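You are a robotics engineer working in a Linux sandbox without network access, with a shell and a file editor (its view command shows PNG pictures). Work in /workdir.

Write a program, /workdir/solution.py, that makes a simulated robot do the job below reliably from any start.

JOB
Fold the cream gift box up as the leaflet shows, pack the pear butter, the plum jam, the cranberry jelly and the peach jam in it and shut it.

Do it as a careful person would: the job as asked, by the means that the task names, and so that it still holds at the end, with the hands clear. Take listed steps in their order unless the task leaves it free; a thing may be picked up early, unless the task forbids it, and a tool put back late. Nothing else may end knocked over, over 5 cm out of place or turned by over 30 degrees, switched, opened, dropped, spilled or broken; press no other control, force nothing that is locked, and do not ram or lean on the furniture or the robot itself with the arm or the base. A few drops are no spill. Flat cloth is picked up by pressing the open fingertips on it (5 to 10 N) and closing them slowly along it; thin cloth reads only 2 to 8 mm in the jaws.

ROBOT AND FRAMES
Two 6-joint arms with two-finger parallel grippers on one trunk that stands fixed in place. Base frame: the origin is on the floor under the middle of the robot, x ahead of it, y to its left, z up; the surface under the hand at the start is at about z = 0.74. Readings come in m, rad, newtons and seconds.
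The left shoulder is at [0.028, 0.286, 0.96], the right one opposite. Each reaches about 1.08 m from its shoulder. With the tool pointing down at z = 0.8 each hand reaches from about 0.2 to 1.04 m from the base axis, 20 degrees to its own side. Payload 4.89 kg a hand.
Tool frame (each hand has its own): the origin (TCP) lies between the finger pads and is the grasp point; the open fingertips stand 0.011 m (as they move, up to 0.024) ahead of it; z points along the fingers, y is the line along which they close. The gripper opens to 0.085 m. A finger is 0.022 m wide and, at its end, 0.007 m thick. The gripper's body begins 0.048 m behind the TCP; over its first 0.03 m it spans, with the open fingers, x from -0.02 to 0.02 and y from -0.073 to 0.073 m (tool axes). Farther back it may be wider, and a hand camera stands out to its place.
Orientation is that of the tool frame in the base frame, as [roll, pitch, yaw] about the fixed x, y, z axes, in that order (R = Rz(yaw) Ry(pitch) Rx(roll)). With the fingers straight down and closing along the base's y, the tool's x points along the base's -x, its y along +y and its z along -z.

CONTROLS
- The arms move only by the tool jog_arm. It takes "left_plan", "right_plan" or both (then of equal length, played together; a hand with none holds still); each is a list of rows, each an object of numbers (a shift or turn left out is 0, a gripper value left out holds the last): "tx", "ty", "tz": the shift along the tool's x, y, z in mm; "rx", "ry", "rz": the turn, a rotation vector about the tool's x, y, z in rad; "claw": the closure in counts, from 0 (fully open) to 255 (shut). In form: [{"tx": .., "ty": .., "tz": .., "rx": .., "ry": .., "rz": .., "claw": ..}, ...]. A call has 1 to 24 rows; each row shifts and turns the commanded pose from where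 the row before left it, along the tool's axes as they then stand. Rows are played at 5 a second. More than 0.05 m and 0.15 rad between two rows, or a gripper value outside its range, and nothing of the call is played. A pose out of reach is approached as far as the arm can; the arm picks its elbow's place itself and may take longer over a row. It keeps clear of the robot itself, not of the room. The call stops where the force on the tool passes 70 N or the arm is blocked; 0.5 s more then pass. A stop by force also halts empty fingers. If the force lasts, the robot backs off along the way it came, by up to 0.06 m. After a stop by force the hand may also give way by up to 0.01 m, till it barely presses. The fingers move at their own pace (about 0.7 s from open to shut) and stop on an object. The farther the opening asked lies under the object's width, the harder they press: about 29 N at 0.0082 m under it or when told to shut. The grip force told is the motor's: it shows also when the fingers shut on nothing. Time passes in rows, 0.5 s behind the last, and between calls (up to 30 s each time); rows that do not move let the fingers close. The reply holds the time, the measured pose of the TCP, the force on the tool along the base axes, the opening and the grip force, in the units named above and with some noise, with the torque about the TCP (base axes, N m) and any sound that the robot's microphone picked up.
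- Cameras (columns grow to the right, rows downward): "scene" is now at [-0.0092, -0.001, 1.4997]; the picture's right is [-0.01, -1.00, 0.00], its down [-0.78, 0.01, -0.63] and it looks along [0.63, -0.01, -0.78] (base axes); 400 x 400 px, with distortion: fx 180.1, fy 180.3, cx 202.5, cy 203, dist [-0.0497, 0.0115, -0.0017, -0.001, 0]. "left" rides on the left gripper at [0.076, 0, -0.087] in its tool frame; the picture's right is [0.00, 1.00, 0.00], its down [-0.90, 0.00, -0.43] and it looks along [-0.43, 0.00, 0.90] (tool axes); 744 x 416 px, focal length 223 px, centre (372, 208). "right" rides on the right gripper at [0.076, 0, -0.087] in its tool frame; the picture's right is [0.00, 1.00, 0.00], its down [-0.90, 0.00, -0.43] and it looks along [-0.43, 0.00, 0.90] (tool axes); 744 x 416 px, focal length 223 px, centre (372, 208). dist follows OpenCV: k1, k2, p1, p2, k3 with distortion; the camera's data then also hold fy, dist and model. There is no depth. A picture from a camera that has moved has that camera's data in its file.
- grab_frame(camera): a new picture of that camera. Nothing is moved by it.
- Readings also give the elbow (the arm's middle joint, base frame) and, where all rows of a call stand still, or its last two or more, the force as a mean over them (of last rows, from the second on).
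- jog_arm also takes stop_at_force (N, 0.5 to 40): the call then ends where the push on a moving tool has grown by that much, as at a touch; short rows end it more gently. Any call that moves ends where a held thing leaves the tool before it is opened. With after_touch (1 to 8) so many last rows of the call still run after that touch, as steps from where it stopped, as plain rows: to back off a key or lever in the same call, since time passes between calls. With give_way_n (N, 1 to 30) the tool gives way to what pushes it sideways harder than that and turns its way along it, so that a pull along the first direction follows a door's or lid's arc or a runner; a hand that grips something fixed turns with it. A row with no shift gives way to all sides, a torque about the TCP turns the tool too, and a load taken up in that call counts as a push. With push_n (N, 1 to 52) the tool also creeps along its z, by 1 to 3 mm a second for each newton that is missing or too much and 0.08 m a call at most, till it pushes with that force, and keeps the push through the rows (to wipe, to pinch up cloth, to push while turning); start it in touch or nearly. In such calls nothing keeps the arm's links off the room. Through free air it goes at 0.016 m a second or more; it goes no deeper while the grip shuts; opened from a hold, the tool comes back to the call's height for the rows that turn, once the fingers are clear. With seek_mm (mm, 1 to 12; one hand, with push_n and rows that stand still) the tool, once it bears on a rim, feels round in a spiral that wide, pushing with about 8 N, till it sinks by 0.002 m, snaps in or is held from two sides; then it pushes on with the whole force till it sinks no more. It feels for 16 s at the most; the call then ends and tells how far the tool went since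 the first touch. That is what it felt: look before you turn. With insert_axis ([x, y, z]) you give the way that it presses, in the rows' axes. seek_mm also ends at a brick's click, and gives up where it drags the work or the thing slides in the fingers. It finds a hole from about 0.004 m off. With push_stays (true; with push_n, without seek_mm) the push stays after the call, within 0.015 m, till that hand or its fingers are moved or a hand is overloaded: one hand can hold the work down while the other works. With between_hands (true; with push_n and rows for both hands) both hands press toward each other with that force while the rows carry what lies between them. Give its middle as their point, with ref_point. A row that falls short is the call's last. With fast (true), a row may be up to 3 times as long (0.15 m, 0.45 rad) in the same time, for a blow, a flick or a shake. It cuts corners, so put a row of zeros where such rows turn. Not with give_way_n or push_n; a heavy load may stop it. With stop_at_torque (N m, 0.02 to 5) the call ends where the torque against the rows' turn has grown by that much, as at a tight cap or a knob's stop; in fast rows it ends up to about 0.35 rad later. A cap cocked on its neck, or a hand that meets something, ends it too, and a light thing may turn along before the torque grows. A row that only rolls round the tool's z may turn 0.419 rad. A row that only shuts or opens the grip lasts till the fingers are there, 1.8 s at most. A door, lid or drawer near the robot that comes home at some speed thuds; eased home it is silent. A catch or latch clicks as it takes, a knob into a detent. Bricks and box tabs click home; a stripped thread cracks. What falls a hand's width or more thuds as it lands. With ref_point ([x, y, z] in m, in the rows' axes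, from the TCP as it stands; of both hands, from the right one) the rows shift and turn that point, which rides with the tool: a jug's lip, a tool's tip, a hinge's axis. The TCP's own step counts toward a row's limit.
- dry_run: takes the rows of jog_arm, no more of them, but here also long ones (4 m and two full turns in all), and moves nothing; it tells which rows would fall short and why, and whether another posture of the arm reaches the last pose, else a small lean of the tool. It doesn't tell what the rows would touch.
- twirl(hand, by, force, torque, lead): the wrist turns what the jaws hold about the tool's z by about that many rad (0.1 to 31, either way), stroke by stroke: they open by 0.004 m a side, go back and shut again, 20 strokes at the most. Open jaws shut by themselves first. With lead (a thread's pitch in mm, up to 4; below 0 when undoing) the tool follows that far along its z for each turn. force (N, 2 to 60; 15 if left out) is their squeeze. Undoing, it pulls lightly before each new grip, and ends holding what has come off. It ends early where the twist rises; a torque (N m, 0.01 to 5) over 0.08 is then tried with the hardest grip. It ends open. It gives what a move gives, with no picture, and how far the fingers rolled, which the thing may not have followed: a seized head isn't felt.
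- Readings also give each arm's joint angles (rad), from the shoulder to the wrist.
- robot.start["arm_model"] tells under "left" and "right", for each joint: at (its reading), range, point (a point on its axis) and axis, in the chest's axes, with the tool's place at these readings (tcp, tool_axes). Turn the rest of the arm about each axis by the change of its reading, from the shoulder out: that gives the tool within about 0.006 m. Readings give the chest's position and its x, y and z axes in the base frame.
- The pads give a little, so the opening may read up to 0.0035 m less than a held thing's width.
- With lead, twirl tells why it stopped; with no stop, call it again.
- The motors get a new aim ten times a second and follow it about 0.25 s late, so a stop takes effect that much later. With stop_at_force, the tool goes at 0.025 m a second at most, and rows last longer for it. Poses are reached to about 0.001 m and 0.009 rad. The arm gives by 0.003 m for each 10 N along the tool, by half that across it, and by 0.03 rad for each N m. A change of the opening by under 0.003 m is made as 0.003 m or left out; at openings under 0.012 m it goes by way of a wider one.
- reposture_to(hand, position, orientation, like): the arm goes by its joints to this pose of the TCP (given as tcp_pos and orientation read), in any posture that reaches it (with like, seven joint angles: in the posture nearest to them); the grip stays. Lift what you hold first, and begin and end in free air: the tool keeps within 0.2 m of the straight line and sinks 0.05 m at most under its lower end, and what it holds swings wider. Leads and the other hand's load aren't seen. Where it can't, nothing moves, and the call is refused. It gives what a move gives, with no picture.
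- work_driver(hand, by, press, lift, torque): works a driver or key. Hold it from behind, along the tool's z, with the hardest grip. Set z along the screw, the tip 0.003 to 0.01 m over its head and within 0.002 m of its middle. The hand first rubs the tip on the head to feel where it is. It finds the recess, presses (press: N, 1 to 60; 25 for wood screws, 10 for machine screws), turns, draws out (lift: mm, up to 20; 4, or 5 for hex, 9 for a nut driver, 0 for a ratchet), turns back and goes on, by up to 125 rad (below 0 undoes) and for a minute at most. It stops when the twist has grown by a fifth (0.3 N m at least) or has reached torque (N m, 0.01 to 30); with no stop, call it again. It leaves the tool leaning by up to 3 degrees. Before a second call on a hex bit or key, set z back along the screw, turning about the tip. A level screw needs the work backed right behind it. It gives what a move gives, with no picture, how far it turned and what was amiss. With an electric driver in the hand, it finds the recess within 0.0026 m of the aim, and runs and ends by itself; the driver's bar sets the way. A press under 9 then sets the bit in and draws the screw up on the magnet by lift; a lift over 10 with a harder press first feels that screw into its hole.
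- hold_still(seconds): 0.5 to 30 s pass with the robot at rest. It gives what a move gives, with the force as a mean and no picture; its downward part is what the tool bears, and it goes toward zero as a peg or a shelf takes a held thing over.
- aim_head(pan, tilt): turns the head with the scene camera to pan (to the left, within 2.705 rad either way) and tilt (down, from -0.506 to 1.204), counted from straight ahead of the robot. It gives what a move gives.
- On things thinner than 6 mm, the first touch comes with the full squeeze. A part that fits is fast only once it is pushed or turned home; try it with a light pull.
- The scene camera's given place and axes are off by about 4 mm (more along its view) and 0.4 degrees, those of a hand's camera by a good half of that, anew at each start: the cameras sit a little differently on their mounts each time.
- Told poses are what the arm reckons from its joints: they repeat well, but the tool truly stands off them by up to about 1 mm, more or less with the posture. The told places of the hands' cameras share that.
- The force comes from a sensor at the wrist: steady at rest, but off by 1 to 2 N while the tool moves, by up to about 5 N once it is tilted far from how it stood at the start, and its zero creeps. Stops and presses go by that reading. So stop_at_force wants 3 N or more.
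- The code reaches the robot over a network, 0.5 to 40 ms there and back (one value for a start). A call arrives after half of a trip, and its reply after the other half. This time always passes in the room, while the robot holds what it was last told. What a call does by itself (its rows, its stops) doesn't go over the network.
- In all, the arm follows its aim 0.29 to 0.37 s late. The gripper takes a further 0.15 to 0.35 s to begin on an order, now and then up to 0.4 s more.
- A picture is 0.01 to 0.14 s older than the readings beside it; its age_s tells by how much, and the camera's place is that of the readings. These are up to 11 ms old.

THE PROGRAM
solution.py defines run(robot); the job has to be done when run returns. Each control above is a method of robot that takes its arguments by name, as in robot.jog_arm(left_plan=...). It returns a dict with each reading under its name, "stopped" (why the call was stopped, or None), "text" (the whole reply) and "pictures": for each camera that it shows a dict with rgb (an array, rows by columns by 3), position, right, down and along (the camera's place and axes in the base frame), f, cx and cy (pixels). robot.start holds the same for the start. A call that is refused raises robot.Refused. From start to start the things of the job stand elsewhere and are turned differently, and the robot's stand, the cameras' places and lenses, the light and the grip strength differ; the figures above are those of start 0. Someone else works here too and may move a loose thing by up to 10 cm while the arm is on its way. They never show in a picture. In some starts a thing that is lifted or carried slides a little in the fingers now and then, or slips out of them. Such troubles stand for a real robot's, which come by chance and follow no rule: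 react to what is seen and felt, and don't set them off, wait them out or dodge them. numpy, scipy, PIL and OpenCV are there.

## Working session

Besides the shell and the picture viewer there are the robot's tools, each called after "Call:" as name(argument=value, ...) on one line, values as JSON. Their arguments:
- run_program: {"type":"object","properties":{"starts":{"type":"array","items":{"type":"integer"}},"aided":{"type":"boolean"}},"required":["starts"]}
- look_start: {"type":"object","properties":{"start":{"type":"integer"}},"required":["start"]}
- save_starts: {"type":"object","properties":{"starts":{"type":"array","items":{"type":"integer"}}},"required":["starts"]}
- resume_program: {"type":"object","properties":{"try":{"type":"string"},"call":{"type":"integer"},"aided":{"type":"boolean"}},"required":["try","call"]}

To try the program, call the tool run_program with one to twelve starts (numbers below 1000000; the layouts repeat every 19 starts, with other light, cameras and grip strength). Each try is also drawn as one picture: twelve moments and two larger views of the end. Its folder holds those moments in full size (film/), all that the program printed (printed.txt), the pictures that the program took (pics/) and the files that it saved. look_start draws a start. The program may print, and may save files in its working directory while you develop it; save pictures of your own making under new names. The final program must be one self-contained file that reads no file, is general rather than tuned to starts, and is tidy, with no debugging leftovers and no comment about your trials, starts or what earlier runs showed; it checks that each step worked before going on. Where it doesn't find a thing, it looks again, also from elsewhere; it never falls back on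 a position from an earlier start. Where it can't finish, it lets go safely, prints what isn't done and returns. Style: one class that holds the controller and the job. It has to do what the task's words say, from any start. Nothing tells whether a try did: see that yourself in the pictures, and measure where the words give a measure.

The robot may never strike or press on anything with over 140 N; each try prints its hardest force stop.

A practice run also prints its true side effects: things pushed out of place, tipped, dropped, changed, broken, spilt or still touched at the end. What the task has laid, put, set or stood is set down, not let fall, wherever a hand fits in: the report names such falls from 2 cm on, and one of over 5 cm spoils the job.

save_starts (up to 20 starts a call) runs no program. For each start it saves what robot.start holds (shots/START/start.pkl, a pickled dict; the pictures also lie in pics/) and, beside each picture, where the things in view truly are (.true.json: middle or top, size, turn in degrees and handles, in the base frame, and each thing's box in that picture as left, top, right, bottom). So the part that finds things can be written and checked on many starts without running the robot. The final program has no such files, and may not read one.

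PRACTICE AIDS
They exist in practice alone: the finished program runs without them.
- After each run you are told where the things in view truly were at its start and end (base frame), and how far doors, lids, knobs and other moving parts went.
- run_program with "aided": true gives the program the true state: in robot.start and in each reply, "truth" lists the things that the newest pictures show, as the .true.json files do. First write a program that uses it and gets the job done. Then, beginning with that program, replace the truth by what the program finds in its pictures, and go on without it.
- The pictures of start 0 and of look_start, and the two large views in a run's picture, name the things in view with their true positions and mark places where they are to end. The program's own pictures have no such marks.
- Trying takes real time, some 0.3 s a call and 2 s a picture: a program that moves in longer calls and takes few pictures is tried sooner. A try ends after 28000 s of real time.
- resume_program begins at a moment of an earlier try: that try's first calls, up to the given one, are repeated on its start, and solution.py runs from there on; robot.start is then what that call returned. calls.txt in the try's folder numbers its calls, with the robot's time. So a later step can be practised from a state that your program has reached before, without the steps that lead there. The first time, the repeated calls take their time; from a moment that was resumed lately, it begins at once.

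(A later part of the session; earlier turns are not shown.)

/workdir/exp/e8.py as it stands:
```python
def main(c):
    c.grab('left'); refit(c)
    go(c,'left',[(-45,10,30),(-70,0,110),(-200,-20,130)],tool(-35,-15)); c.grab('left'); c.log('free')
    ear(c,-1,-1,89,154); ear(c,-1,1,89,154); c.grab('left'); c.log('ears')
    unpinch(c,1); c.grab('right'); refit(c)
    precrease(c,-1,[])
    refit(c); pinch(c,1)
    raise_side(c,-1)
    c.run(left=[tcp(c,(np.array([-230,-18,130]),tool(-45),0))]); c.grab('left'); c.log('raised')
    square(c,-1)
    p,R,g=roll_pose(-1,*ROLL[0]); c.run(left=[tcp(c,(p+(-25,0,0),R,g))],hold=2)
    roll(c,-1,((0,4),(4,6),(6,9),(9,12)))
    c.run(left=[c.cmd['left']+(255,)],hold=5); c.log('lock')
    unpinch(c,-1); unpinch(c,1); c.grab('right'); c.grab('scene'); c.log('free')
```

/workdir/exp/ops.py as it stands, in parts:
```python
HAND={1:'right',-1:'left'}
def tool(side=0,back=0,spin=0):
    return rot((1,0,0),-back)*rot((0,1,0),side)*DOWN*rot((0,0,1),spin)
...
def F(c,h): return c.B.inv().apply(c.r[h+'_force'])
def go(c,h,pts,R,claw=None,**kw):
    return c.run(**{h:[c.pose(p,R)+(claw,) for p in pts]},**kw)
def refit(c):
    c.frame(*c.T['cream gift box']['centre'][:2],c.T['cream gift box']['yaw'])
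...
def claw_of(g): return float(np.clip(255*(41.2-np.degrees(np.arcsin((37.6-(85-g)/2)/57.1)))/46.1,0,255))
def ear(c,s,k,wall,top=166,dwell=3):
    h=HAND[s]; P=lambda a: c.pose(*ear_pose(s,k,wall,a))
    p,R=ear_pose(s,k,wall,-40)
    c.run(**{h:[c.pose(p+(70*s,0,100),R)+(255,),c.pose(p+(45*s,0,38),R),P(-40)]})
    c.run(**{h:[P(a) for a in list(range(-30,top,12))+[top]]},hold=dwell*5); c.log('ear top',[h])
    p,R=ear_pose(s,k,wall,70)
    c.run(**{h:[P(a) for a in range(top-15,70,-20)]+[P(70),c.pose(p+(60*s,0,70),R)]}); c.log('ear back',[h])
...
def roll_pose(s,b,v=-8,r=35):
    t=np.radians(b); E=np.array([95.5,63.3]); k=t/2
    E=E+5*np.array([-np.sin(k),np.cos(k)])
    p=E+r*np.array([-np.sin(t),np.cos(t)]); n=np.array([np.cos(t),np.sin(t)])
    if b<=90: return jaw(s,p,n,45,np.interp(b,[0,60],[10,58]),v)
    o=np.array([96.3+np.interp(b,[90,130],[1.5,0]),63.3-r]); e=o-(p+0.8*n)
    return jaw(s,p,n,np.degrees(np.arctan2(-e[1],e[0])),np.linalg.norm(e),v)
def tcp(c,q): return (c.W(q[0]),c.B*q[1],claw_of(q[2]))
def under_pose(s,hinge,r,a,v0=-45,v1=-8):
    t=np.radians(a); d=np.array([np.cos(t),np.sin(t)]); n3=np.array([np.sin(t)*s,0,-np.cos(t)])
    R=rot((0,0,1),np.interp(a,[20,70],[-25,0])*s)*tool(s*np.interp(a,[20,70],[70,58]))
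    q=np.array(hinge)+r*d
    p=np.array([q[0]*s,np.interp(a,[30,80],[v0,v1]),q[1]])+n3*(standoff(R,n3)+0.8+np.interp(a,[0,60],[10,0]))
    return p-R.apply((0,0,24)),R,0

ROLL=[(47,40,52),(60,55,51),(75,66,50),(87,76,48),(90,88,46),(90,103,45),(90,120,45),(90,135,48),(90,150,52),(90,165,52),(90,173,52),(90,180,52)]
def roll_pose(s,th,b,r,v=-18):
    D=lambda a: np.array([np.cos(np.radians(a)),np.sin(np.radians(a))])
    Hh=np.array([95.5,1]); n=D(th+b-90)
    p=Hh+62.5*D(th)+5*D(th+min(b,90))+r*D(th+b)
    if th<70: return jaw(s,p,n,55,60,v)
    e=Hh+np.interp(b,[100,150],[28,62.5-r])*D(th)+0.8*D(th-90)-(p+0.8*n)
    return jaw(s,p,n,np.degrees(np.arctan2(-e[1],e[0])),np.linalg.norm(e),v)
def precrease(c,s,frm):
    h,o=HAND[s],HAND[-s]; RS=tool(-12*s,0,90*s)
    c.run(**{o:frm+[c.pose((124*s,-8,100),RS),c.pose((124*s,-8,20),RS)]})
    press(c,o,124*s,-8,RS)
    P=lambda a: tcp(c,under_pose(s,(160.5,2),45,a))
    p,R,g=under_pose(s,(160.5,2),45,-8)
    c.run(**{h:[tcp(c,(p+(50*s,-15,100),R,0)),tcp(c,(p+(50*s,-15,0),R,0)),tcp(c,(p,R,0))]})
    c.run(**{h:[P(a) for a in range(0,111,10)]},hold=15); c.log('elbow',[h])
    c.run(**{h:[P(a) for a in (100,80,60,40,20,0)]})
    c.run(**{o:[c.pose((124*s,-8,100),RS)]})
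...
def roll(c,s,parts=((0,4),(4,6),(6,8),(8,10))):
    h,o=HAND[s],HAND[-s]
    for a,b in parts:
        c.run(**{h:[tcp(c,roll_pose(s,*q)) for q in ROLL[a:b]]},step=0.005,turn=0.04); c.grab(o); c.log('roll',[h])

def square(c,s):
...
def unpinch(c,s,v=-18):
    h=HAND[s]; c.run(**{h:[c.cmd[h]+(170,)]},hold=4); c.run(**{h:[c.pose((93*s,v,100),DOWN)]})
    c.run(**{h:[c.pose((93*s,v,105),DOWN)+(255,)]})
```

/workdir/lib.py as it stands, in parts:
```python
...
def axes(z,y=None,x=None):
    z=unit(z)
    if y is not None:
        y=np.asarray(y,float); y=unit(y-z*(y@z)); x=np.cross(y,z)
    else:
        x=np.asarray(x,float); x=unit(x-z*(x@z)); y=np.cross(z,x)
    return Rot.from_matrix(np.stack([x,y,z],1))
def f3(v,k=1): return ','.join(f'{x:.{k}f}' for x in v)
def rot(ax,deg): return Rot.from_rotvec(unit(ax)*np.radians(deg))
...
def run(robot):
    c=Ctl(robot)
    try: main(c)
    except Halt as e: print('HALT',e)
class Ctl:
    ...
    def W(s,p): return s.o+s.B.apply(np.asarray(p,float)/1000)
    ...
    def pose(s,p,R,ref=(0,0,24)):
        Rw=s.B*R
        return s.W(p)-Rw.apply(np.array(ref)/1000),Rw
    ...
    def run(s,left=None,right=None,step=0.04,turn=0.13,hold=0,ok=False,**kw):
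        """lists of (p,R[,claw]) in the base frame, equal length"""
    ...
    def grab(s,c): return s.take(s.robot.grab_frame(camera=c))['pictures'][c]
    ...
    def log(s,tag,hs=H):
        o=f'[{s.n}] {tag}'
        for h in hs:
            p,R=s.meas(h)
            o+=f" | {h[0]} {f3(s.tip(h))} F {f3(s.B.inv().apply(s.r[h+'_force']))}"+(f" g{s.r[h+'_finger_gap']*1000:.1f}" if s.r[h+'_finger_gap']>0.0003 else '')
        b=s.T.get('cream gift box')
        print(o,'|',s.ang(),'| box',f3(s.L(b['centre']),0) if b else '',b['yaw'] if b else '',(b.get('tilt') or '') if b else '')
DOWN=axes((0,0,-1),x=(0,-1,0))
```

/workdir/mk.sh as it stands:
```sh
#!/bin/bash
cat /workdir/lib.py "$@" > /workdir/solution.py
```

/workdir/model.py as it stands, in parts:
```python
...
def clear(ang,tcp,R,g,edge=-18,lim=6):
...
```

Call:
resume_program(try="runs/022_start9", call=124, aided=true)

```text
start 9: the program ran to its end; ended at 331 s after 24 calls; force stops 0; side effects: gift mailer left side is still touched; picture: runs/023_start9/film.png
truly, at the start (base frame, m): cream gift box middle [0.714, -0.012, 0.741], turned -94.0 degrees; pear butter middle [0.808, 0.287, 0.758], turned -96.0 degrees; cream gift box inside top [0.718, -0.013, 0.742], turned -94.0 degrees; plum jam middle [0.698, 0.325, 0.758], turned 41.0 degrees; cranberry jelly middle [0.938, -0.223, 0.758], turned 78.0 degrees; peach jam middle [0.758, -0.276, 0.758], turned 95.0 degrees; cream gift box left front ear middle [0.636, 0.111, 0.741], turned to -0.0 degrees (shut 90.0, open 0.0); cream gift box left inner wall middle [0.726, 0.18, 0.741], turned to 0.0 degrees (shut 90.0, open 0.0); cream gift box right inner wall middle [0.702, -0.205, 0.741], turned to 0.0 degrees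 (shut 90.0, open 0.0); cream gift box left wall top middle [0.724, 0.148, 0.741], turned to 0.0 degrees (shut 90.0, open 0.0); cream gift box right wall top middle [0.704, -0.172, 0.741], turned to 0.0 degrees (shut 90.0, open 0.0); cream gift box left outer wall middle [0.722, 0.114, 0.741], turned to -0.0 degrees (shut 90.0, open 0.0); cream gift box right front ear middle [0.621, -0.125, 0.741], turned to -0.0 degrees (shut 90.0, open 0.0); cream gift box right outer wall middle [0.706, -0.139, 0.741], turned to -0.0 degrees (shut 90.0, open 0.0); cream gift box front wall middle [0.627, -0.007, 0.741], turned to 0.0 degrees (shut 90.0, open 0.0); cream gift box right back ear middle [0.792, -0.136, 0.741], turned to 0.0 degrees (shut 90.0, open 0.0)
truly, at the end (base frame, m): cream gift box middle [0.534, 0.001, 0.741], turned -89.0 degrees; pear butter middle [0.808, 0.287, 0.758], turned -96.0 degrees; cream gift box inside top [0.538, 0.001, 0.742], turned -89.0 degrees; plum jam middle [0.698, 0.325, 0.758], turned 41.0 degrees; cranberry jelly middle [0.938, -0.223, 0.758], turned 78.0 degrees; cream gift box left outer wall middle [0.532, 0.128, 0.741], turned to 0.2 degrees (shut 90.0, open 0.0); cream gift box left front ear middle [0.501, 0.096, 0.771], turned to 84.2 degrees (shut 90.0, open 0.0); cream gift box left back ear middle [0.564, 0.096, 0.77], turned to 87.7 degrees (shut 90.0, open 0.0); cream gift box left wall top middle [0.531, 0.161, 0.741], turned to 0.3 degrees (shut 90.0, open 0.0); cream gift box left inner wall middle [0.531, 0.194, 0.741], turned to 0.5 degrees (shut 90.0, open 0.0); cream gift box left lid wing middle [0.587, 0.113, 0.859], turned to 0.2 degrees (shut 90.0, open 0.0); cream gift box front wall middle [0.478,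 0.0, 0.772], turned to 88.9 degrees (shut 90.0, open 0.0); cream gift box back wall middle [0.59, 0.002, 0.772], turned to 90.4 degrees (shut 90.0, open 0.0); cream gift box lid middle [0.589, 0.002, 0.858], turned to 0.5 degrees (shut 90.0, open 0.0); cream gift box right inner wall middle [0.536, -0.09, 0.773], turned to 92.2 degrees (shut 90.0, open 0.0); cream gift box right front ear middle [0.504, -0.093, 0.772], turned to 89.5 degrees (shut 90.0, open 0.0)
truly, parts that move: cream gift box left front ear turns from 90 (shut) to 0 (open) degrees: -0 at the start, -12.8 to 153.2 on the way, 84.2 at the end; cream gift box left inner wall turns from 90 (shut) to 0 (open) degrees: 0 at the start, 0 to 0.5 on the way, 0.5 at the end; cream gift box right inner wall turns from 90 (shut) to 0 (open) degrees: 0 at the start, 0 to 94.7 on the way, 92.2 at the end; cream gift box left wall top turns from 90 (shut) to 0 (open) degrees: 0 at the start, -0.6 to 0.3 on the way, 0.3 at the end; cream gift box right wall top turns from 90 (shut) to 0 (open) degrees: 0 at the start, 0 to 100.4 on the way, 88.1 at the end; cream gift box left outer wall turns from 90 (shut) to 0 (open) degrees: -0 at the start, -0 to 0.2 on the way, 0.2 at the end; cream gift box right front ear turns from 90 (shut) to 0 (open) degrees: -0 at the start, -0 to 89.5 on the way, 89.5 at the end; cream gift box right outer wall turns from 90 (shut) to 0 (open) degrees: -0 at the start, -0 to 89.8 on the way, 89.6 at the end
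[3] free | l -199.5,-20.2,128.6 F -0.3,0.2,-0.7 | r 93.5,-17.4,12.3 F 0.6,0.1,-0.2 g6.4 | bw=90 fw=89 lbe=-13 lfe=-13 lwt=-1 l=1 riw=92 row=90 rwt=88 | box 0,0,1 -89.0 
[6] ear top | l -65.6,-29.2,14.0 F -1.6,0.0,-0.9 | lfe=153 lwt=0 | box 0,0,1 -89.0 
[7] ear back | l -174.6,-26.2,84.2 F -1.0,-0.7,-1.1 | lfe=87 | box 0,0,1 -89.0 
[10] ear top | l -64.5,31.3,14.4 F -1.5,-0.6,-1.2 | lbe=154 | box 0,1,1 -89.0 
[11] ear back | l -173.0,25.8,84.1 F -0.9,-0.1,-1.7 | lbe=88 lfe=72 | box 0,0,1 -89.0 
[12] ears | l -173.0,25.8,84.1 F -0.9,-0.1,-1.7 | r 93.7,-17.2,12.3 F 1.2,-0.1,-0.4 g6.4 | rbe=90 rfe=90 | box 0,0,1 -89.0 
[23] press | r -123.3,-8.0,3.1 F 1.3,-3.0,20.1 | lfe=84 l=0 tf=1 | box 0,0,1 -89.0 
   NOTE 24 left hand out of reach, approached as far as the arm can: row 9 (row 9: the arm would meet the robot's body; short by 0.024 m and 0.0 rad)
[24] SHORT | l -248.1,-60.0,-30.7 F -1.3,0.3,-1.4 | r -123.3,-7.9,3.1 F 1.5,-3.3,21.0 |  | box 0,0,1 -89.0 
HALT short
```

```bash
cd /workdir; python - <<'EOF'
s=open('/workdir/exp/ops.py').read()
s=s.replace("np.interp(a,[20,70],[-25,0])*s)*tool(s*np.interp(a,[20,70],[70,58]))","np.interp(a,[20,70],[-12,0])*s)*tool(s*np.interp(a,[20,70],[66,58]))").replace("p+(50*s,-15,","p+(50*s,-8,")
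open('/workdir/exp/ops.py','w').write(s)
s=open('/workdir/exp/e8.py').read()
s=s.replace("ear(c,-1,-1,89,154); ear(c,-1,1,89,154)","ear(c,-1,1,89,154); ear(c,-1,-1,89,154)").replace("    square(c,-1)\n","")
open('/workdir/exp/e8.py','w').write(s)
EOF
./mk.sh exp/ops.py exp/e8.py
```

```text
(no output)
```

Call:
resume_program(try="runs/022_start9", call=124, aided=true)

```text
start 9: the program ran to its end; ended at 397 s after 54 calls; force stops 0; side effects: gift mailer left front ear is still touched; gift mailer left side is still touched; gift mailer left roll is still touched; gift mailer left inner is still touched; picture: runs/024_start9/film.png
truly, at the start (base frame, m): cream gift box middle [0.714, -0.012, 0.741], turned -94.0 degrees; pear butter middle [0.808, 0.287, 0.758], turned -96.0 degrees; cream gift box inside top [0.718, -0.013, 0.742], turned -94.0 degrees; plum jam middle [0.698, 0.325, 0.758], turned 41.0 degrees; cranberry jelly middle [0.938, -0.223, 0.758], turned 78.0 degrees; peach jam middle [0.758, -0.276, 0.758], turned 95.0 degrees; cream gift box left front ear middle [0.636, 0.111, 0.741], turned to -0.0 degrees (shut 90.0, open 0.0); cream gift box left inner wall middle [0.726, 0.18, 0.741], turned to 0.0 degrees (shut 90.0, open 0.0); cream gift box right inner wall middle [0.702, -0.205, 0.741], turned to 0.0 degrees (shut 90.0, open 0.0); cream gift box left wall top middle [0.724, 0.148, 0.741], turned to 0.0 degrees (shut 90.0, open 0.0); cream gift box right wall top middle [0.704, -0.172, 0.741], turned to 0.0 degrees (shut 90.0, open 0.0); cream gift box left outer wall middle [0.722, 0.114, 0.741], turned to -0.0 degrees (shut 90.0, open 0.0); cream gift box right front ear middle [0.621, -0.125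, 0.741], turned to -0.0 degrees (shut 90.0, open 0.0); cream gift box right outer wall middle [0.706, -0.139, 0.741], turned to -0.0 degrees (shut 90.0, open 0.0); cream gift box front wall middle [0.627, -0.007, 0.741], turned to 0.0 degrees (shut 90.0, open 0.0); cream gift box right back ear middle [0.792, -0.136, 0.741], turned to 0.0 degrees (shut 90.0, open 0.0)
truly, at the end (base frame, m): cream gift box middle [0.533, 0.017, 0.789], turned -89.0 degrees; cream gift box inside top [0.537, 0.017, 0.79], turned -89.0 degrees; plum jam middle [0.698, 0.325, 0.758], turned 41.0 degrees; cream gift box left front ear middle [0.5, 0.089, 0.858], turned to 86.1 degrees (shut 90.0, open 0.0); cream gift box left outer wall middle [0.532, 0.112, 0.862], turned to 47.0 degrees (shut 90.0, open 0.0); cream gift box left inner wall middle [0.532, 0.092, 0.897], turned to 110.1 degrees (shut 90.0, open 0.0); cream gift box left wall top middle [0.532, 0.122, 0.894], turned to -5.8 degrees (shut 90.0, open 0.0); cream gift box left back ear middle [0.563, 0.089, 0.858], turned to 88.0 degrees (shut 90.0, open 0.0); cream gift box right wall top middle [0.534, -0.094, 0.803], turned to 97.0 degrees (shut 90.0, open 0.0); cream gift box right lid wing middle [0.59, -0.134, 0.846], turned to -0.0 degrees (shut 90.0, open 0.0); cream gift box right inner wall middle [0.534, -0.078, 0.776], turned to 83.3 degrees (shut 90.0, open 0.0); cream gift box lid middle [0.588, -0.034, 0.894], turned to 0.1 degrees (shut 90.0, open 0.0); cream gift box right outer wall middle [0.534, -0.083, 0.774], turned to 89.6 degrees (shut 90.0, open 0.0); cream gift box left lid wing middle [0.587, 0.064, 0.945], turned to 0.2 degrees (shut 90.0, open 0.0); cream gift box front wall middle [0.477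, 0.003, 0.816], turned to 88.9 degrees (shut 90.0, open 0.0); cream gift box tuck flap middle [0.587, -0.071, 0.968], turned to 0.9 degrees (shut 90.0, open 0.0)
truly, parts that move: cream gift box left front ear turns from 90 (shut) to 0 (open) degrees: -0 at the start, -12.8 to 152.5 on the way, 86.1 at the end; cream gift box left inner wall turns from 90 (shut) to 0 (open) degrees: 0 at the start, 0 to 110.1 on the way, 110.1 at the end; cream gift box right inner wall turns from 90 (shut) to 0 (open) degrees: 0 at the start, 0 to 92.4 on the way, 83.3 at the end; cream gift box left wall top turns from 90 (shut) to 0 (open) degrees: 0 at the start, -5.8 to 97.2 on the way, -5.8 at the end; cream gift box right wall top turns from 90 (shut) to 0 (open) degrees: 0 at the start, 0 to 97.1 on the way, 97 at the end; cream gift box left outer wall turns from 90 (shut) to 0 (open) degrees: -0 at the start, -0 to 89.4 on the way, 47 at the end; cream gift box right front ear turns from 90 (shut) to 0 (open) degrees: -0 at the start, -0 to 90 on the way, 89.5 at the end; cream gift box right outer wall turns from 90 (shut) to 0 (open) degrees: -0 at the start, -0 to 90.4 on the way, 89.6 at the end
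[3] free | l -200.2,-20.1,128.6 F -0.7,0.2,-0.9 | r 93.4,-17.2,12.3 F 0.7,-0.0,-0.2 g6.4 | bw=90 fw=89 lbe=-13 lfe=-13 lwt=-1 l=1 rfe=90 riw=92 row=90 rwt=88 | box 0,0,1 -89.0 
[6] ear top | l -65.2,31.2,14.0 F -1.6,-0.8,-1.1 | lbe=153 lwt=0 | box 0,0,1 -89.0 
[7] ear back | l -173.5,25.6,84.4 F -1.1,-0.6,-1.3 |  | box 0,0,1 -89.0 
[10] ear top | l -66.1,-28.8,13.9 F -1.5,0.1,-0.9 | lbe=88 lfe=152 | box 0,0,1 -89.0 
[11] ear back | l -174.3,-25.4,84.0 F -0.9,-0.9,-1.2 |  | box 0,0,1 -89.0 
[12] ears | l -174.3,-25.4,84.0 F -0.9,-0.9,-1.2 | r 93.7,-17.0,12.3 F 0.7,-0.2,-0.1 g6.4 | rbe=90 | box 0,0,1 -89.0 
[23] press | r -122.8,-8.9,3.3 F 0.7,-2.4,18.4 | lfe=87 l=0 tf=1 | box 0,0,1 -89.0 
[26] elbow | l -147.0,-8.3,44.0 F -2.7,-0.7,-1.4 | liw=10 lwt=97 | box 0,1,1 -89.0 
[30] pinch | r 93.3,-18.0,24.0 F 0.6,0.2,-0.1 g6.4 | liw=1 lwt=53 | box 0,1,1 -89.0 
[32] outer | l -99.5,-8.3,47.3 F -2.5,-0.7,-1.9 | lbe=90 lfe=90 low=89 lwt=51 | box 0,0,2 -89.0 
[33] back | l -183.0,-18.5,74.4 F -1.4,-0.7,-1.4 g57.6 | low=47 | box 0,0,1 -89.0 
[35] raised | l -212.9,-18.3,111.7 F -1.2,-0.3,-1.4 | r 93.5,-19.0,24.2 F 0.4,-0.1,-0.6 g6.4 |  | box 0,0,1 -89.0 
[39] roll | l -73.2,-17.3,49.1 F -17.9,-0.3,5.6 g75.2 | lbe=88 lfe=88 liw=5 low=62 lwt=69 | box 5,1,1 -89.0 
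[41] roll | l -73.3,-17.1,38.2 F -13.2,0.2,5.5 g67.5 | liw=9 low=64 lwt=83 | box 5,1,1 -89.0 
[43] roll | l -78.2,-17.5,16.7 F 4.7,0.0,8.9 g61.6 | lbe=89 liw=88 low=69 lwt=26 | box -1,0,1 -89.0 
[45] roll | l -92.5,-17.9,10.6 F 2.5,0.1,0.4 g64.0 | liw=84 low=66 lwt=30 | box -1,0,2 -89.0 
[46] lock | l -92.7,-18.0,10.3 F 2.8,-0.0,0.0 g64.0 | r 92.8,-18.8,24.1 F -1.7,0.1,-0.3 g6.4 |  | box -1,0,2 -89.0 
[54] free | l -92.9,-18.5,106.1 F -0.6,-0.2,-0.3 g61.6 | r 93.8,-18.4,104.2 F 0.8,-0.1,-0.6 | lbe=88 lfe=86 liw=110 low=47 lwt=-6 riw=83 rwt=97 | box -16,-1,49 -89.0 26
```

```bash
cd /workdir; python - <<'EOF'
s=open('/workdir/exp/ops.py').read()
import re
s=re.sub(r"ROLL=\[.*\]\n","ROLL=[(47,40,40),(60,55,40),(75,66,39),(87,76,38),(90,88,37),(90,103,36),(90,120,37),(90,135,44),(90,150,52),(90,165,52),(90,173,52),(90,180,52)]\n",s)
open('/workdir/exp/ops.py','w').write(s)
EOF
cat > exp/e8.py <<'EOF'
def main(c):
    c.grab('left'); refit(c)
    p,R,g=roll_pose(-1,*ROLL[0]); c.run(left=[tcp(c,(p+(-25,0,0),R,g))],hold=2)
    roll(c,-1,((0,4),(4,6),(6,9),(9,12)))
    c.run(left=[c.cmd['left']+(255,)],hold=5); c.log('lock')
    unpinch(c,-1); unpinch(c,1); c.grab('right'); c.grab('scene'); c.log('free')
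EOF
./mk.sh exp/ops.py exp/e8.py
```

```text
(no output)
```

Call:
resume_program(try="runs/024_start9", call=159, aided=true)

```text
start 9: the program ran to its end; ended at 390 s after 21 calls; force stops 0; side effects: none; picture: runs/025_start9/film.png
truly, at the start (base frame, m): cream gift box middle [0.714, -0.012, 0.741], turned -94.0 degrees; pear butter middle [0.808, 0.287, 0.758], turned -96.0 degrees; cream gift box inside top [0.718, -0.013, 0.742], turned -94.0 degrees; plum jam middle [0.698, 0.325, 0.758], turned 41.0 degrees; cranberry jelly middle [0.938, -0.223, 0.758], turned 78.0 degrees; peach jam middle [0.758, -0.276, 0.758], turned 95.0 degrees; cream gift box left front ear middle [0.636, 0.111, 0.741], turned to -0.0 degrees (shut 90.0, open 0.0); cream gift box left inner wall middle [0.726, 0.18, 0.741], turned to 0.0 degrees (shut 90.0, open 0.0); cream gift box right inner wall middle [0.702, -0.205, 0.741], turned to 0.0 degrees (shut 90.0, open 0.0); cream gift box left wall top middle [0.724, 0.148, 0.741], turned to 0.0 degrees (shut 90.0, open 0.0); cream gift box right wall top middle [0.704, -0.172, 0.741], turned to 0.0 degrees (shut 90.0, open 0.0); cream gift box left outer wall middle [0.722, 0.114, 0.741], turned to -0.0 degrees (shut 90.0, open 0.0); cream gift box right front ear middle [0.621, -0.125, 0.741], turned to -0.0 degrees (shut 90.0, open 0.0); cream gift box right outer wall middle [0.706, -0.139, 0.741], turned to -0.0 degrees (shut 90.0, open 0.0); cream gift box front wall middle [0.627, -0.007, 0.741], turned to 0.0 degrees (shut 90.0, open 0.0); cream gift box right back ear middle [0.792, -0.136, 0.741], turned to 0.0 degrees (shut 90.0, open 0.0)
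truly, at the end (base frame, m): cream gift box middle [0.534, 0.0, 0.741], turned -89.0 degrees; cream gift box inside top [0.538, 0.0, 0.742], turned -89.0 degrees; plum jam middle [0.698, 0.325, 0.758], turned 41.0 degrees; cream gift box right wall top middle [0.536, -0.094, 0.803], turned to 88.5 degrees (shut 90.0, open 0.0); cream gift box left wall top middle [0.533, 0.094, 0.803], turned to 83.1 degrees (shut 90.0, open 0.0); cream gift box left lid wing middle [0.592, 0.112, 0.859], turned to 0.2 degrees (shut 90.0, open 0.0); cream gift box right lid wing middle [0.596, -0.11, 0.859], turned to -0.0 degrees (shut 90.0, open 0.0); cream gift box right inner wall middle [0.536, -0.091, 0.773], turned to 91.9 degrees (shut 90.0, open 0.0); cream gift box left inner wall middle [0.533, 0.091, 0.773], turned to 96.2 degrees (shut 90.0, open 0.0); cream gift box right outer wall middle [0.536, -0.096, 0.772], turned to 89.6 degrees (shut 90.0, open 0.0); cream gift box left outer wall middle [0.533, 0.096, 0.772], turned to 89.6 degrees (shut 90.0, open 0.0); cream gift box left front ear middle [0.5, 0.093, 0.771], turned to 89.5 degrees (shut 90.0, open 0.0); cream gift box left back ear middle [0.565, 0.094, 0.771], turned to 89.5 degrees (shut 90.0, open 0.0); cream gift box lid middle [0.594, 0.001, 0.858], turned to 0.4 degrees (shut 90.0, open 0.0); cream gift box front wall middle [0.477, -0.001, 0.772], turned to 87.6 degrees (shut 90.0, open 0.0); cream gift box tuck flap middle [0.596, 0.001, 0.941], turned to 0.9 degrees (shut 90.0, open 0.0)
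truly, parts that move: cream gift box left front ear turns from 90 (shut) to 0 (open) degrees: -0 at the start, -12.8 to 152.5 on the way, 89.5 at the end; cream gift box left inner wall turns from 90 (shut) to 0 (open) degrees: 0 at the start, 0 to 106.6 on the way, 96.2 at the end; cream gift box right inner wall turns from 90 (shut) to 0 (open) degrees: 0 at the start, 0 to 92.4 on the way, 91.9 at the end; cream gift box left wall top turns from 90 (shut) to 0 (open) degrees: 0 at the start, -0.6 to 103.3 on the way, 83.1 at the end; cream gift box right wall top turns from 90 (shut) to 0 (open) degrees: 0 at the start, 0 to 88.6 on the way, 88.5 at the end; cream gift box left outer wall turns from 90 (shut) to 0 (open) degrees: -0 at the start, -0 to 90.4 on the way, 89.6 at the end; cream gift box right front ear turns from 90 (shut) to 0 (open) degrees: -0 at the start, -0 to 89.8 on the way, 89.5 at the end; cream gift box right outer wall turns from 90 (shut) to 0 (open) degrees: -0 at the start, -0 to 90.3 on the way, 89.6 at the end
[5] roll | l -72.7,-18.1,49.3 F -1.9,-0.5,-0.9 g60.1 | bw=90 fw=89 lbe=90 lfe=90 liw=3 low=90 lwt=69 rfe=90 riw=92 row=90 rwt=88 | box 0,0,1 -89.0 
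[7] roll | l -74.2,-17.9,40.5 F -3.8,0.1,-0.8 g46.9 | liw=7 lwt=95 | box 1,-0,1 -89.0 
[10] roll | l -79.4,-17.7,14.6 F -0.2,0.1,0.3 g32.3 | liw=46 lwt=103 rwt=89 | box 1,-0,1 -89.0 
[12] roll | l -90.0,-16.8,15.4 F 6.9,-0.7,8.2 g14.3 | liw=87 low=89 lwt=84 | box 0,1,1 -89.0 
[13] lock | l -92.5,-17.3,15.3 F 1.2,-1.4,7.9 g6.4 | r 94.9,-18.5,24.1 F 0.8,-0.1,-0.5 g6.4 | fw=88 liw=107 low=90 lwt=74 rwt=88 | box 1,-0,1 -89.0 
[21] free | l -93.3,-17.4,105.3 F -0.1,-0.1,0.2 | r 94.4,-18.0,104.7 F 0.6,-0.0,-0.7 | liw=96 lwt=83 tf=1 | box 1,-0,1 -89.0
```

```bash
cd /workdir; cat > exp/e8.py <<'EOF'
def main(c):
    c.grab('left'); refit(c)
    p,R,g=roll_pose(-1,*ROLL[-1]); q=(c.W(p),c.B*R)
    c.run(left=[q+(205,)],hold=5); c.log('open',['left'])
    c.run(left=[q+(255,)],hold=6); c.log('again',['left'])
    unpinch(c,-1); c.log('free',['left'])
    go(c,'left',[(-91,0,70)],DOWN); go(c,'left',[(-91,0,60)],DOWN,step=0.002,hold=2); c.log('top',['left'])
    go(c,'left',[(-91,0,110)],DOWN); c.log('free',['left'])
EOF
./mk.sh exp/ops.py exp/e8.py
```

```text
(no output)
```

Call:
resume_program(try="runs/025_start9", call=172, aided=true)

```text
start 9: the program ran to its end; ended at 393 s after 9 calls; force stops 0; side effects: gift mailer right side is still touched; gift mailer right inner is still touched; picture: runs/026_start9/film.png
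truly, at the start (base frame, m): cream gift box middle [0.714, -0.012, 0.741], turned -94.0 degrees; pear butter middle [0.808, 0.287, 0.758], turned -96.0 degrees; cream gift box inside top [0.718, -0.013, 0.742], turned -94.0 degrees; plum jam middle [0.698, 0.325, 0.758], turned 41.0 degrees; cranberry jelly middle [0.938, -0.223, 0.758], turned 78.0 degrees; peach jam middle [0.758, -0.276, 0.758], turned 95.0 degrees; cream gift box left front ear middle [0.636, 0.111, 0.741], turned to -0.0 degrees (shut 90.0, open 0.0); cream gift box left inner wall middle [0.726, 0.18, 0.741], turned to 0.0 degrees (shut 90.0, open 0.0); cream gift box right inner wall middle [0.702, -0.205, 0.741], turned to 0.0 degrees (shut 90.0, open 0.0); cream gift box left wall top middle [0.724, 0.148, 0.741], turned to 0.0 degrees (shut 90.0, open 0.0); cream gift box right wall top middle [0.704, -0.172, 0.741], turned to 0.0 degrees (shut 90.0, open 0.0); cream gift box left outer wall middle [0.722, 0.114, 0.741], turned to -0.0 degrees (shut 90.0, open 0.0); cream gift box right front ear middle [0.621, -0.125, 0.741], turned to -0.0 degrees (shut 90.0, open 0.0); cream gift box right outer wall middle [0.706, -0.139, 0.741], turned to -0.0 degrees (shut 90.0, open 0.0); cream gift box front wall middle [0.627, -0.007, 0.741], turned to 0.0 degrees (shut 90.0, open 0.0); cream gift box right back ear middle [0.792, -0.136, 0.741], turned to 0.0 degrees (shut 90.0, open 0.0)
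truly, at the end (base frame, m): cream gift box middle [0.534, 0.0, 0.741], turned -89.0 degrees; cream gift box inside top [0.538, 0.0, 0.742], turned -89.0 degrees; plum jam middle [0.698, 0.325, 0.758], turned 41.0 degrees; cranberry jelly middle [0.938, -0.223, 0.758], turned 78.0 degrees; peach jam middle [0.758, -0.276, 0.758], turned 95.0 degrees; cream gift box right front ear middle [0.504, -0.094, 0.771], turned to 89.6 degrees (shut 90.0, open 0.0); cream gift box right wall top middle [0.536, -0.094, 0.803], turned to 88.5 degrees (shut 90.0, open 0.0); cream gift box right inner wall middle [0.536, -0.092, 0.773], turned to 91.9 degrees (shut 90.0, open 0.0); cream gift box right outer wall middle [0.536, -0.096, 0.772], turned to 90.0 degrees (shut 90.0, open 0.0); cream gift box right back ear middle [0.568, -0.093, 0.771], turned to 89.6 degrees (shut 90.0, open 0.0); cream gift box left lid wing middle [0.59, 0.112, 0.859], turned to 0.2 degrees (shut 90.0, open 0.0); cream gift box left wall top middle [0.532, 0.094, 0.803], turned to 88.7 degrees (shut 90.0, open 0.0); cream gift box left inner wall middle [0.533, 0.091, 0.773], turned to 90.6 degrees (shut 90.0, open 0.0); cream gift box left outer wall middle [0.533, 0.096, 0.772], turned to 89.6 degrees (shut 90.0, open 0.0); cream gift box front wall middle [0.478, -0.001, 0.772], turned to 88.7 degrees (shut 90.0, open 0.0); cream gift box left front ear middle [0.501, 0.093, 0.771], turned to 89.5 degrees (shut 90.0, open 0.0)
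truly, parts that move: cream gift box left front ear turns from 90 (shut) to 0 (open) degrees: -0 at the start, -0 to 90 on the way, 89.5 at the end; cream gift box left inner wall turns from 90 (shut) to 0 (open) degrees: 0 at the start, 0 to 106.6 on the way, 90.6 at the end; cream gift box right inner wall turns from 90 (shut) to 0 (open) degrees: 0 at the start, 0 to 92.2 on the way, 91.9 at the end; cream gift box left wall top turns from 90 (shut) to 0 (open) degrees: 0 at the start, 0 to 103.3 on the way, 88.7 at the end; cream gift box right wall top turns from 90 (shut) to 0 (open) degrees: 0 at the start, 0 to 88.6 on the way, 88.5 at the end; cream gift box left outer wall turns from 90 (shut) to 0 (open) degrees: -0 at the start, -0 to 90.4 on the way, 89.6 at the end; cream gift box right front ear turns from 90 (shut) to 0 (open) degrees: -0 at the start, -0 to 89.8 on the way, 89.6 at the end; cream gift box right outer wall turns from 90 (shut) to 0 (open) degrees: -0 at the start, -0 to 90.3 on the way, 90 at the end
[2] open | l -93.4,-18.1,8.0 F -0.2,-0.3,0.4 g16.5 | fw=88 lbe=90 lfe=90 liw=97 low=90 lwt=83 rbe=90 rfe=90 riw=92 row=90 rwt=88 | box 0,0,1 -89.0 
[3] again | l -93.4,-18.2,7.9 F -0.5,-0.5,0.1 g6.4 | lwt=84 | box 0,0,1 -89.0 
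[6] free | l -93.4,-18.7,102.2 F -0.5,-0.2,-0.3 | liw=95 | box 0,0,1 -89.0 
   NOTE 8 heard: click, click
[8] top | l -91.0,-0.4,63.0 F -0.4,-2.7,14.3 | liw=91 lwt=89 | box 0,0,1 -89.0 
[9] free | l -92.0,-0.5,106.8 F -0.5,-0.2,-0.5 | fw=89 | box 0,0,1 -89.0
```

```bash
cd /workdir
cat > exp/ops2.py <<'EOF'
JARS=[('pear butter',-1,26),('plum jam',-1,-19),('cranberry jelly',1,26),('peach jam',1,-19)]
def slide_back(c,x):
    p,R=c.cmd['right']; d=np.array([x-c.o[0],0,0])
    c.run(right=[(p+d+(0,0,0.001),R)],step=0.01); unp=c.o+d; c.o=unp; unpinch(c,1)
def pack(c,name,s,v):
    h=HAND[s]; R=tool(0,-23); O=(0,0,0)
    j=c.L(c.T[name]['centre']); j[2]=39
    c.run(**{h:[c.pose((170*s,-30,170),R,O)+(0,),c.pose(j+(0,-30,110),R,O)]}); c.grab(h)
    c.run(**{h:[c.pose(j+(0,-15,45),R,O),c.pose(j,R,O)]},hold=1)
    c.run(**{h:[c.pose(j,R,O)+(255,)]},hold=1); f0=F(c,h)
    c.run(**{h:[c.pose(j+(0,-20,100),R,O)]},hold=3); c.log(f'{name} {f0}',[h])
    q=np.array([31*s,v,41.5])
    c.run(**{h:[c.pose((170*s,v-30,140),R,O),c.pose(q+(0,-20,95),R,O),c.pose(q+(0,0,45),R,O),c.pose(q+(0,0,6),R,O)]})
    c.run(**{h:[c.pose(q,R,O)]},step=0.002,hold=2); c.log('set',[h])
    c.run(**{h:[c.pose(q,R,O)+(claw_of(47),)]},hold=2)
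    c.run(**{h:[c.pose(q+(0,0,45),R,O),c.pose(q+(0,-20,95),R,O),c.pose((200*s,-30,170),R,O)]})
def lid_frame(L):
    return np.array([0,56,63.]),rot((1,0,0),L)
def wing_pose(s,L,a,r=36,h=80):
    o,Q=lid_frame(L); S=rot((0,0,1),-a*s)
    R=Q*S*axes((0,0,-1),x=(s,0,0))
    return o+Q.apply(np.array([88.5*s,0,h])+S.apply((r*s,0,0))),R
def tuck_pose(s,L,T,r=36,u=73):
    o,Q=lid_frame(L); S=rot((1,0,0),T)
    R=Q*S*axes((-s,0,0),x=(0,0,1))
    return o+Q.apply(np.array([u*s,0,110])+S.apply((0,0,r))),R
EOF
cat > /tmp/c.py <<'EOF'
import sys; sys.path.insert(0,'/workdir')
from model import *
exec(open('/workdir/lib.py').read()+open('/workdir/exp/ops.py').read()+open('/workdir/exp/ops2.py').read())
B=dict(front=89,back=90); B.update({k+n:90 for k in ('fear','bear','outer','top','inner') for n in 'LR'})
for v in (26,-19):
    for g in (38,48): print(v,g,clear(B,np.array([31,v,41.5]),tool(0,-23),g,edge=-150,lim=10))
for L,a in ((0,0),(0,45),(0,93),(25,93),(45,92),(50,92)):
  for g in ((1.6,30) if a==0 else (1.6,14) if L>40 else (1.6,)):
    p,R=wing_pose(1,L,a); print(L,a,g,p,clear(dict(B,lid=L,wingR=a),p-R.apply((0,0,24)),R,g,edge=-150,lim=10))
for L,T in ((45,0),(50,45),(55,75),(55,88)):
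  for g in (1.6,12):
    p,R=tuck_pose(1,L,T); print(L,T,g,p,clear(dict(B,lid=L,wingR=90,tuck=T),p-R.apply((0,0,24)),R,g,edge=-150,lim=10))
EOF
python /tmp/c.py
```

```text
26 38 block/lid 9.9@16,56,138; link/outerR 7.4@96,-7,64; link/topR 2.9@90,-5,64; link/innerR 2.9@90,-5,64
26 48 block/lid 9.9@16,56,138; link/bearR 9.7@93,29,60; link/outerR 4.3@96,-5,64; link/topR -0.4@90,-5,64; link/innerR -0.3@90,-5,64
-19 38 link/front 5.9@-25,-57,63; link/fearR 5.8@93,-51,62; link/outerR 7.4@96,-51,64; link/topR 2.9@90,-51,64; link/innerR 2.9@90,-50,64
-19 48 link/front 5.9@-28,-57,63; link/fearR 2.6@93,-50,62; link/outerR 4.3@96,-51,64; link/topR -0.3@90,-50,64; link/innerR -0.3@90,-50,64
0 0 1.6 [124.5  56.  143. ] finger/wingR -0.0@116,56,155
0 0 30 [124.5  56.  143. ] 
0 45 1.6 [114.   30.5 143. ] finger/wingR -0.0@113,32,158
0 93 1.6 [ 86.6  20.  143. ] finger/wingR -0.0@87,23,159
25 93 1.6 [ 86.6 -10.4 120.3] finger/wingR -0.0@87,-14,136
45 92 1.6 [ 87.2 -26.   94.1] finger/wingR -0.0@87,-36,106
45 92 14 [ 87.2 -26.   94.1] finger/wingR 6.2@88,-26,107
50 92 1.6 [ 87.2 -28.4  86.9] finger/wingR -0.0@88,-32,101
50 92 14 [ 87.2 -28.4  86.9] finger/wingR 6.2@88,-25,96
45 0 1.6 [ 73.  -47.2 166.2] finger/tuck -0.0@84,-49,168
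45 0 12 [ 73.  -47.2 166.2] finger/tuck 5.2@84,-49,168
50 45 1.6 [ 73.  -64.1 130.6] finger/tuck -0.0@84,-63,131
50 45 12 [ 73.  -64.1 130.6] finger/tuck 5.2@84,-63,131
55 75 1.6 [ 73.  -61.7 103. ] finger/tuck -0.0@83,-68,97; finger/wingR 4.4@89,-39,98
55 75 12 [ 73.  -61.7 103. ] finger/tuck 5.2@83,-68,97; finger/wingR 0.1@89,-40,95
55 88 1.6 [ 73.  -55.8  97.3] finger/tuck -0.0@74,-54,100; finger/wingR -1.4@89,-39,98
55 88 12 [ 73.  -55.8  97.3] finger/tuck 5.2@74,-54,100; finger/wingR -5.5@89,-41,94
```

```bash
cd /workdir; sed -i 's/q=np.array(\[31\*s,v,41.5\])/q=np.array([29*s,v,42.5])/; s/j\[2\]=39/j[2]=40/; s/claw_of(47)/claw_of(46)/' exp/ops2.py; cat >> exp/ops2.py <<'EOF'
def wings(c):
    two=lambda f: {HAND[s]:f(s) for s in (1,-1)}
    W=lambda s,L,a,dz=0: c.pose(wing_pose(s,L,a)[0]+(0,0,dz),wing_pose(s,L,a)[1])
    c.run(**two(lambda s:[c.pose((200*s,20,240),wing_pose(s,0,0)[1])+(150,),W(s,0,0,60),W(s,0,0)]),hold=1)
    c.run(**two(lambda s:[W(s,0,0)+(255,)]),hold=3); c.log('wings held')
    c.run(**two(lambda s:[W(s,0,a) for a in (15,30,45,60,75,85,94)]),turn=0.1,hold=3); c.grab('scene'); c.log('wings in')
    c.run(**two(lambda s:[W(s,L,np.interp(L,[10,30],[94,91])) for L in range(5,48,6)]),turn=0.06,hold=3); c.grab('scene'); c.log('tipped')
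def leave_wing(c,s,L):
    h=HAND[s]; p,R=wing_pose(s,L,91)
    c.run(**{h:[c.pose(p,R)+(205,)]},hold=3); c.run(**{h:[c.pose(p+R.apply((0,0,-45)),R),c.pose(p+R.apply((0,0,-45))+(130*s,0,20),R)]})
def crease_tuck(c,s,L=47):
    h=HAND[s]; p,R=tuck_pose(s,L,0,r=30)
    c.run(**{h:[c.pose(p+(120*s,0,0),R)+(140,),c.pose(p+(30*s,0,0),R),c.pose(p,R)]},hold=1); c.grab(h)
    c.run(**{h:[c.pose(p,R)+(255,)]},hold=3); c.log('tuck held')
    leave_wing(c,-s,L)
    c.run(**{h:[c.pose(*tuck_pose(s,np.interp(T,[0,40],[L,56]),T,r=30)) for T in range(10,81,10)]},turn=0.1,hold=10); c.grab(HAND[-s]); c.log('creased')
    p,R=tuck_pose(s,56,55,r=30)
    c.run(**{h:[c.pose(p,R),c.pose(p,R)+(200,)]},hold=3); c.run(**{h:[c.pose(p+(60*s,0,0),R),c.pose(p+(130*s,0,40),R)]}); c.grab(h); c.log('released')
EOF
cat > exp/e9.py <<'EOF'
def main(c):
    c.grab('left'); refit(c)
    go(c,'left',[(-200,-30,170)],DOWN)
    slide_back(c,0.70); c.grab('right'); c.grab('scene'); refit(c); c.log('moved')
    for n,s,v in JARS: pack(c,n,s,v)
    c.grab('right'); c.log('packed'); print([f3(c.L(c.T[n]['centre']),0) for n,_,_ in JARS]); refit(c)
    wings(c); leave_wing(c,1,47); crease_tuck(c,1)
EOF
./mk.sh exp/ops.py exp/ops2.py exp/e9.py
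```

```text
(no output)
```

Call:
resume_program(try="runs/026_start9", call=181, aided=true)

```text
start 9: the program ran to its end; ended at 500 s after 55 calls; force stops 0; side effects: gift mailer left dust is still touched; picture: runs/027_start9/film.png
truly, at the start (base frame, m): cream gift box middle [0.714, -0.012, 0.741], turned -94.0 degrees; pear butter middle [0.808, 0.287, 0.758], turned -96.0 degrees; cream gift box inside top [0.718, -0.013, 0.742], turned -94.0 degrees; plum jam middle [0.698, 0.325, 0.758], turned 41.0 degrees; cranberry jelly middle [0.938, -0.223, 0.758], turned 78.0 degrees; peach jam middle [0.758, -0.276, 0.758], turned 95.0 degrees; cream gift box left front ear middle [0.636, 0.111, 0.741], turned to -0.0 degrees (shut 90.0, open 0.0); cream gift box left inner wall middle [0.726, 0.18, 0.741], turned to 0.0 degrees (shut 90.0, open 0.0); cream gift box right inner wall middle [0.702, -0.205, 0.741], turned to 0.0 degrees (shut 90.0, open 0.0); cream gift box left wall top middle [0.724, 0.148, 0.741], turned to 0.0 degrees (shut 90.0, open 0.0); cream gift box right wall top middle [0.704, -0.172, 0.741], turned to 0.0 degrees (shut 90.0, open 0.0); cream gift box left outer wall middle [0.722, 0.114, 0.741], turned to -0.0 degrees (shut 90.0, open 0.0); cream gift box right front ear middle [0.621, -0.125, 0.741], turned to -0.0 degrees (shut 90.0, open 0.0); cream gift box right outer wall middle [0.706, -0.139, 0.741], turned to -0.0 degrees (shut 90.0, open 0.0); cream gift box front wall middle [0.627, -0.007, 0.741], turned to 0.0 degrees (shut 90.0, open 0.0); cream gift box right back ear middle [0.792, -0.136, 0.741], turned to 0.0 degrees (shut 90.0, open 0.0)
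truly, at the end (base frame, m): cream gift box middle [0.696, 0.148, 0.741], turned -96.0 degrees; pear butter middle [0.734, 0.166, 0.76], turned -101.0 degrees; cream gift box inside top [0.7, 0.148, 0.742], turned -96.0 degrees; plum jam middle [0.696, 0.162, 0.76], turned 32.0 degrees; cranberry jelly middle [0.945, -0.21, 0.758], turned 69.0 degrees; peach jam middle [0.683, -0.031, 0.758], turned 96.0 degrees; cream gift box left lid wing middle [0.702, 0.235, 0.82], turned to 91.5 degrees (shut 90.0, open 0.0); cream gift box left wall top middle [0.706, 0.241, 0.803], turned to 96.1 degrees (shut 90.0, open 0.0); cream gift box tuck flap middle [0.644, 0.154, 0.889], turned to -0.9 degrees (shut 90.0, open 0.0); cream gift box left inner wall middle [0.706, 0.238, 0.772], turned to 83.2 degrees (shut 90.0, open 0.0); cream gift box left outer wall middle [0.706, 0.244, 0.772], turned to 89.6 degrees (shut 90.0, open 0.0); cream gift box right lid wing middle [0.694, 0.037, 0.836], turned to 7.0 degrees (shut 90.0, open 0.0); cream gift box lid middle [0.708, 0.147, 0.837], turned to 50.8 degrees (shut 90.0, open 0.0); cream gift box front wall middle [0.64, 0.154, 0.772], turned to 89.6 degrees (shut 90.0, open 0.0); cream gift box right wall top middle [0.686, 0.055, 0.803], turned to 97.1 degrees (shut 90.0, open 0.0); cream gift box right outer wall middle [0.686, 0.053, 0.772], turned to 89.6 degrees (shut 90.0, open 0.0)
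truly, parts that move: cream gift box left front ear turns from 90 (shut) to 0 (open) degrees: -0 at the start, -0 to 89.7 on the way, 89.5 at the end; cream gift box left inner wall turns from 90 (shut) to 0 (open) degrees: 0 at the start, 0 to 106.6 on the way, 83.2 at the end; cream gift box right inner wall turns from 90 (shut) to 0 (open) degrees: 0 at the start, 0 to 91.9 on the way, 82.2 at the end; cream gift box left wall top turns from 90 (shut) to 0 (open) degrees: 0 at the start, 0 to 96.1 on the way, 96.1 at the end; cream gift box right wall top turns from 90 (shut) to 0 (open) degrees: 0 at the start, 0 to 97.2 on the way, 97.1 at the end; cream gift box left outer wall turns from 90 (shut) to 0 (open) degrees: -0 at the start, -0 to 90.2 on the way, 89.6 at the end; cream gift box right front ear turns from 90 (shut) to 0 (open) degrees: -0 at the start, -0 to 89.6 on the way, 89.5 at the end; cream gift box right outer wall turns from 90 (shut) to 0 (open) degrees: -0 at the start, -0 to 90 on the way, 89.6 at the end
[8] moved | l -202.3,-197.1,170.2 F 0.4,0.1,-0.1 | r 93.4,-18.5,105.3 F 1.0,0.1,-0.7 | bw=89 fw=89 liw=91 low=90 lwt=89 rbe=90 rfe=90 riw=92 row=90 rwt=88 tf=1 | box 0,0,1 -89.0 
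[13] pear butter [-0.3  0.   0. ] | l -284.6,101.8,118.6 F -0.7,0.7,-0.7 g37.6 | lbe=90 | box 0,0,1 -89.0 
[15] set | l -28.9,35.5,21.1 F -0.3,0.4,0.0 g37.6 | lfe=90 | box 0,0,1 -89.0 
[22] plum jam [-0.6 -0.3  0.3] | l -324.7,-7.4,118.9 F -0.5,0.4,-1.0 g38.1 |  | box 0,0,1 -89.0 
[24] set | l -28.7,-9.5,21.0 F -0.7,0.7,-0.4 g38.1 |  | box 0,0,1 -89.0 
[31] cranberry jelly [-0.  -2.   5.5] | r 228.7,221.8,118.4 F 0.6,-1.3,-0.7 g29.3 |  | box 0,0,1 -89.0 
[33] set | r 30.4,35.3,21.5 F 0.7,-0.7,0.3 g28.8 | bw=91 fw=90 l=14 tf=-1 | box -137,-35,1 -108.0 
[40] peach jam [ 0.6 -1.3  0.2] | r 278.1,41.3,118.6 F 0.5,-1.1,-1.6 g38.1 | l=13 | box -137,-35,1 -108.0 
[42] set | r 31.2,-9.0,21.3 F 0.7,-1.2,-0.6 g38.1 | bw=90 l=10 | box -149,-13,1 -94.0 
[45] packed | l -199.3,-20.1,149.0 F -0.7,0.5,0.1 g42.9 | r 201.5,-20.3,149.3 F 0.3,-1.4,-0.6 g42.9 |  | box -149,-13,1 -94.0 
['-168,19,20', '-168,-42,20', '214,240,18', '31,-19,18']
[47] wings held | l -124.0,56.5,143.9 F -0.9,-0.2,0.2 g2.4 | r 125.4,56.8,145.9 F 1.1,0.1,4.5 | llw=1 l=36 rlw=13 | box 2,3,26 -93.0 26
[50] wings in | l -86.4,21.3,145.2 F -1.2,-0.6,4.6 g2.0 | r 85.9,20.0,143.1 F 0.8,0.3,-0.3 | liw=83 llw=93 lwt=96 l=28 riw=83 rlw=36 rwt=97 | box -0,2,16 -93.0 15
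[52] tipped | l -88.3,-26.0,91.3 F -1.8,-0.5,2.9 g2.0 | r 87.8,-26.8,91.2 F 1.1,-2.7,-0.2 | llw=92 l=51 riw=82 rlw=7 | box -1,11,1 -96.0 
   NOTE 55 the right forearm leant on something, up to 39 N
   NOTE 55 stops so far: 1
  STOP stopped in row 21 (right hand): the arm was blocked; the commanded pose is now the measured one
[55] STOPPED | l -88.0,-26.1,91.1 F -0.8,0.0,1.2 g2.0 | r 126.6,-46.3,156.5 F 0.6,-5.1,-5.7 g38.7 | bw=91 | box 0,11,1 -96.0 
HALT stopped in row 21 (right hand): the arm was blocked; the commanded pose is now the measured one
```

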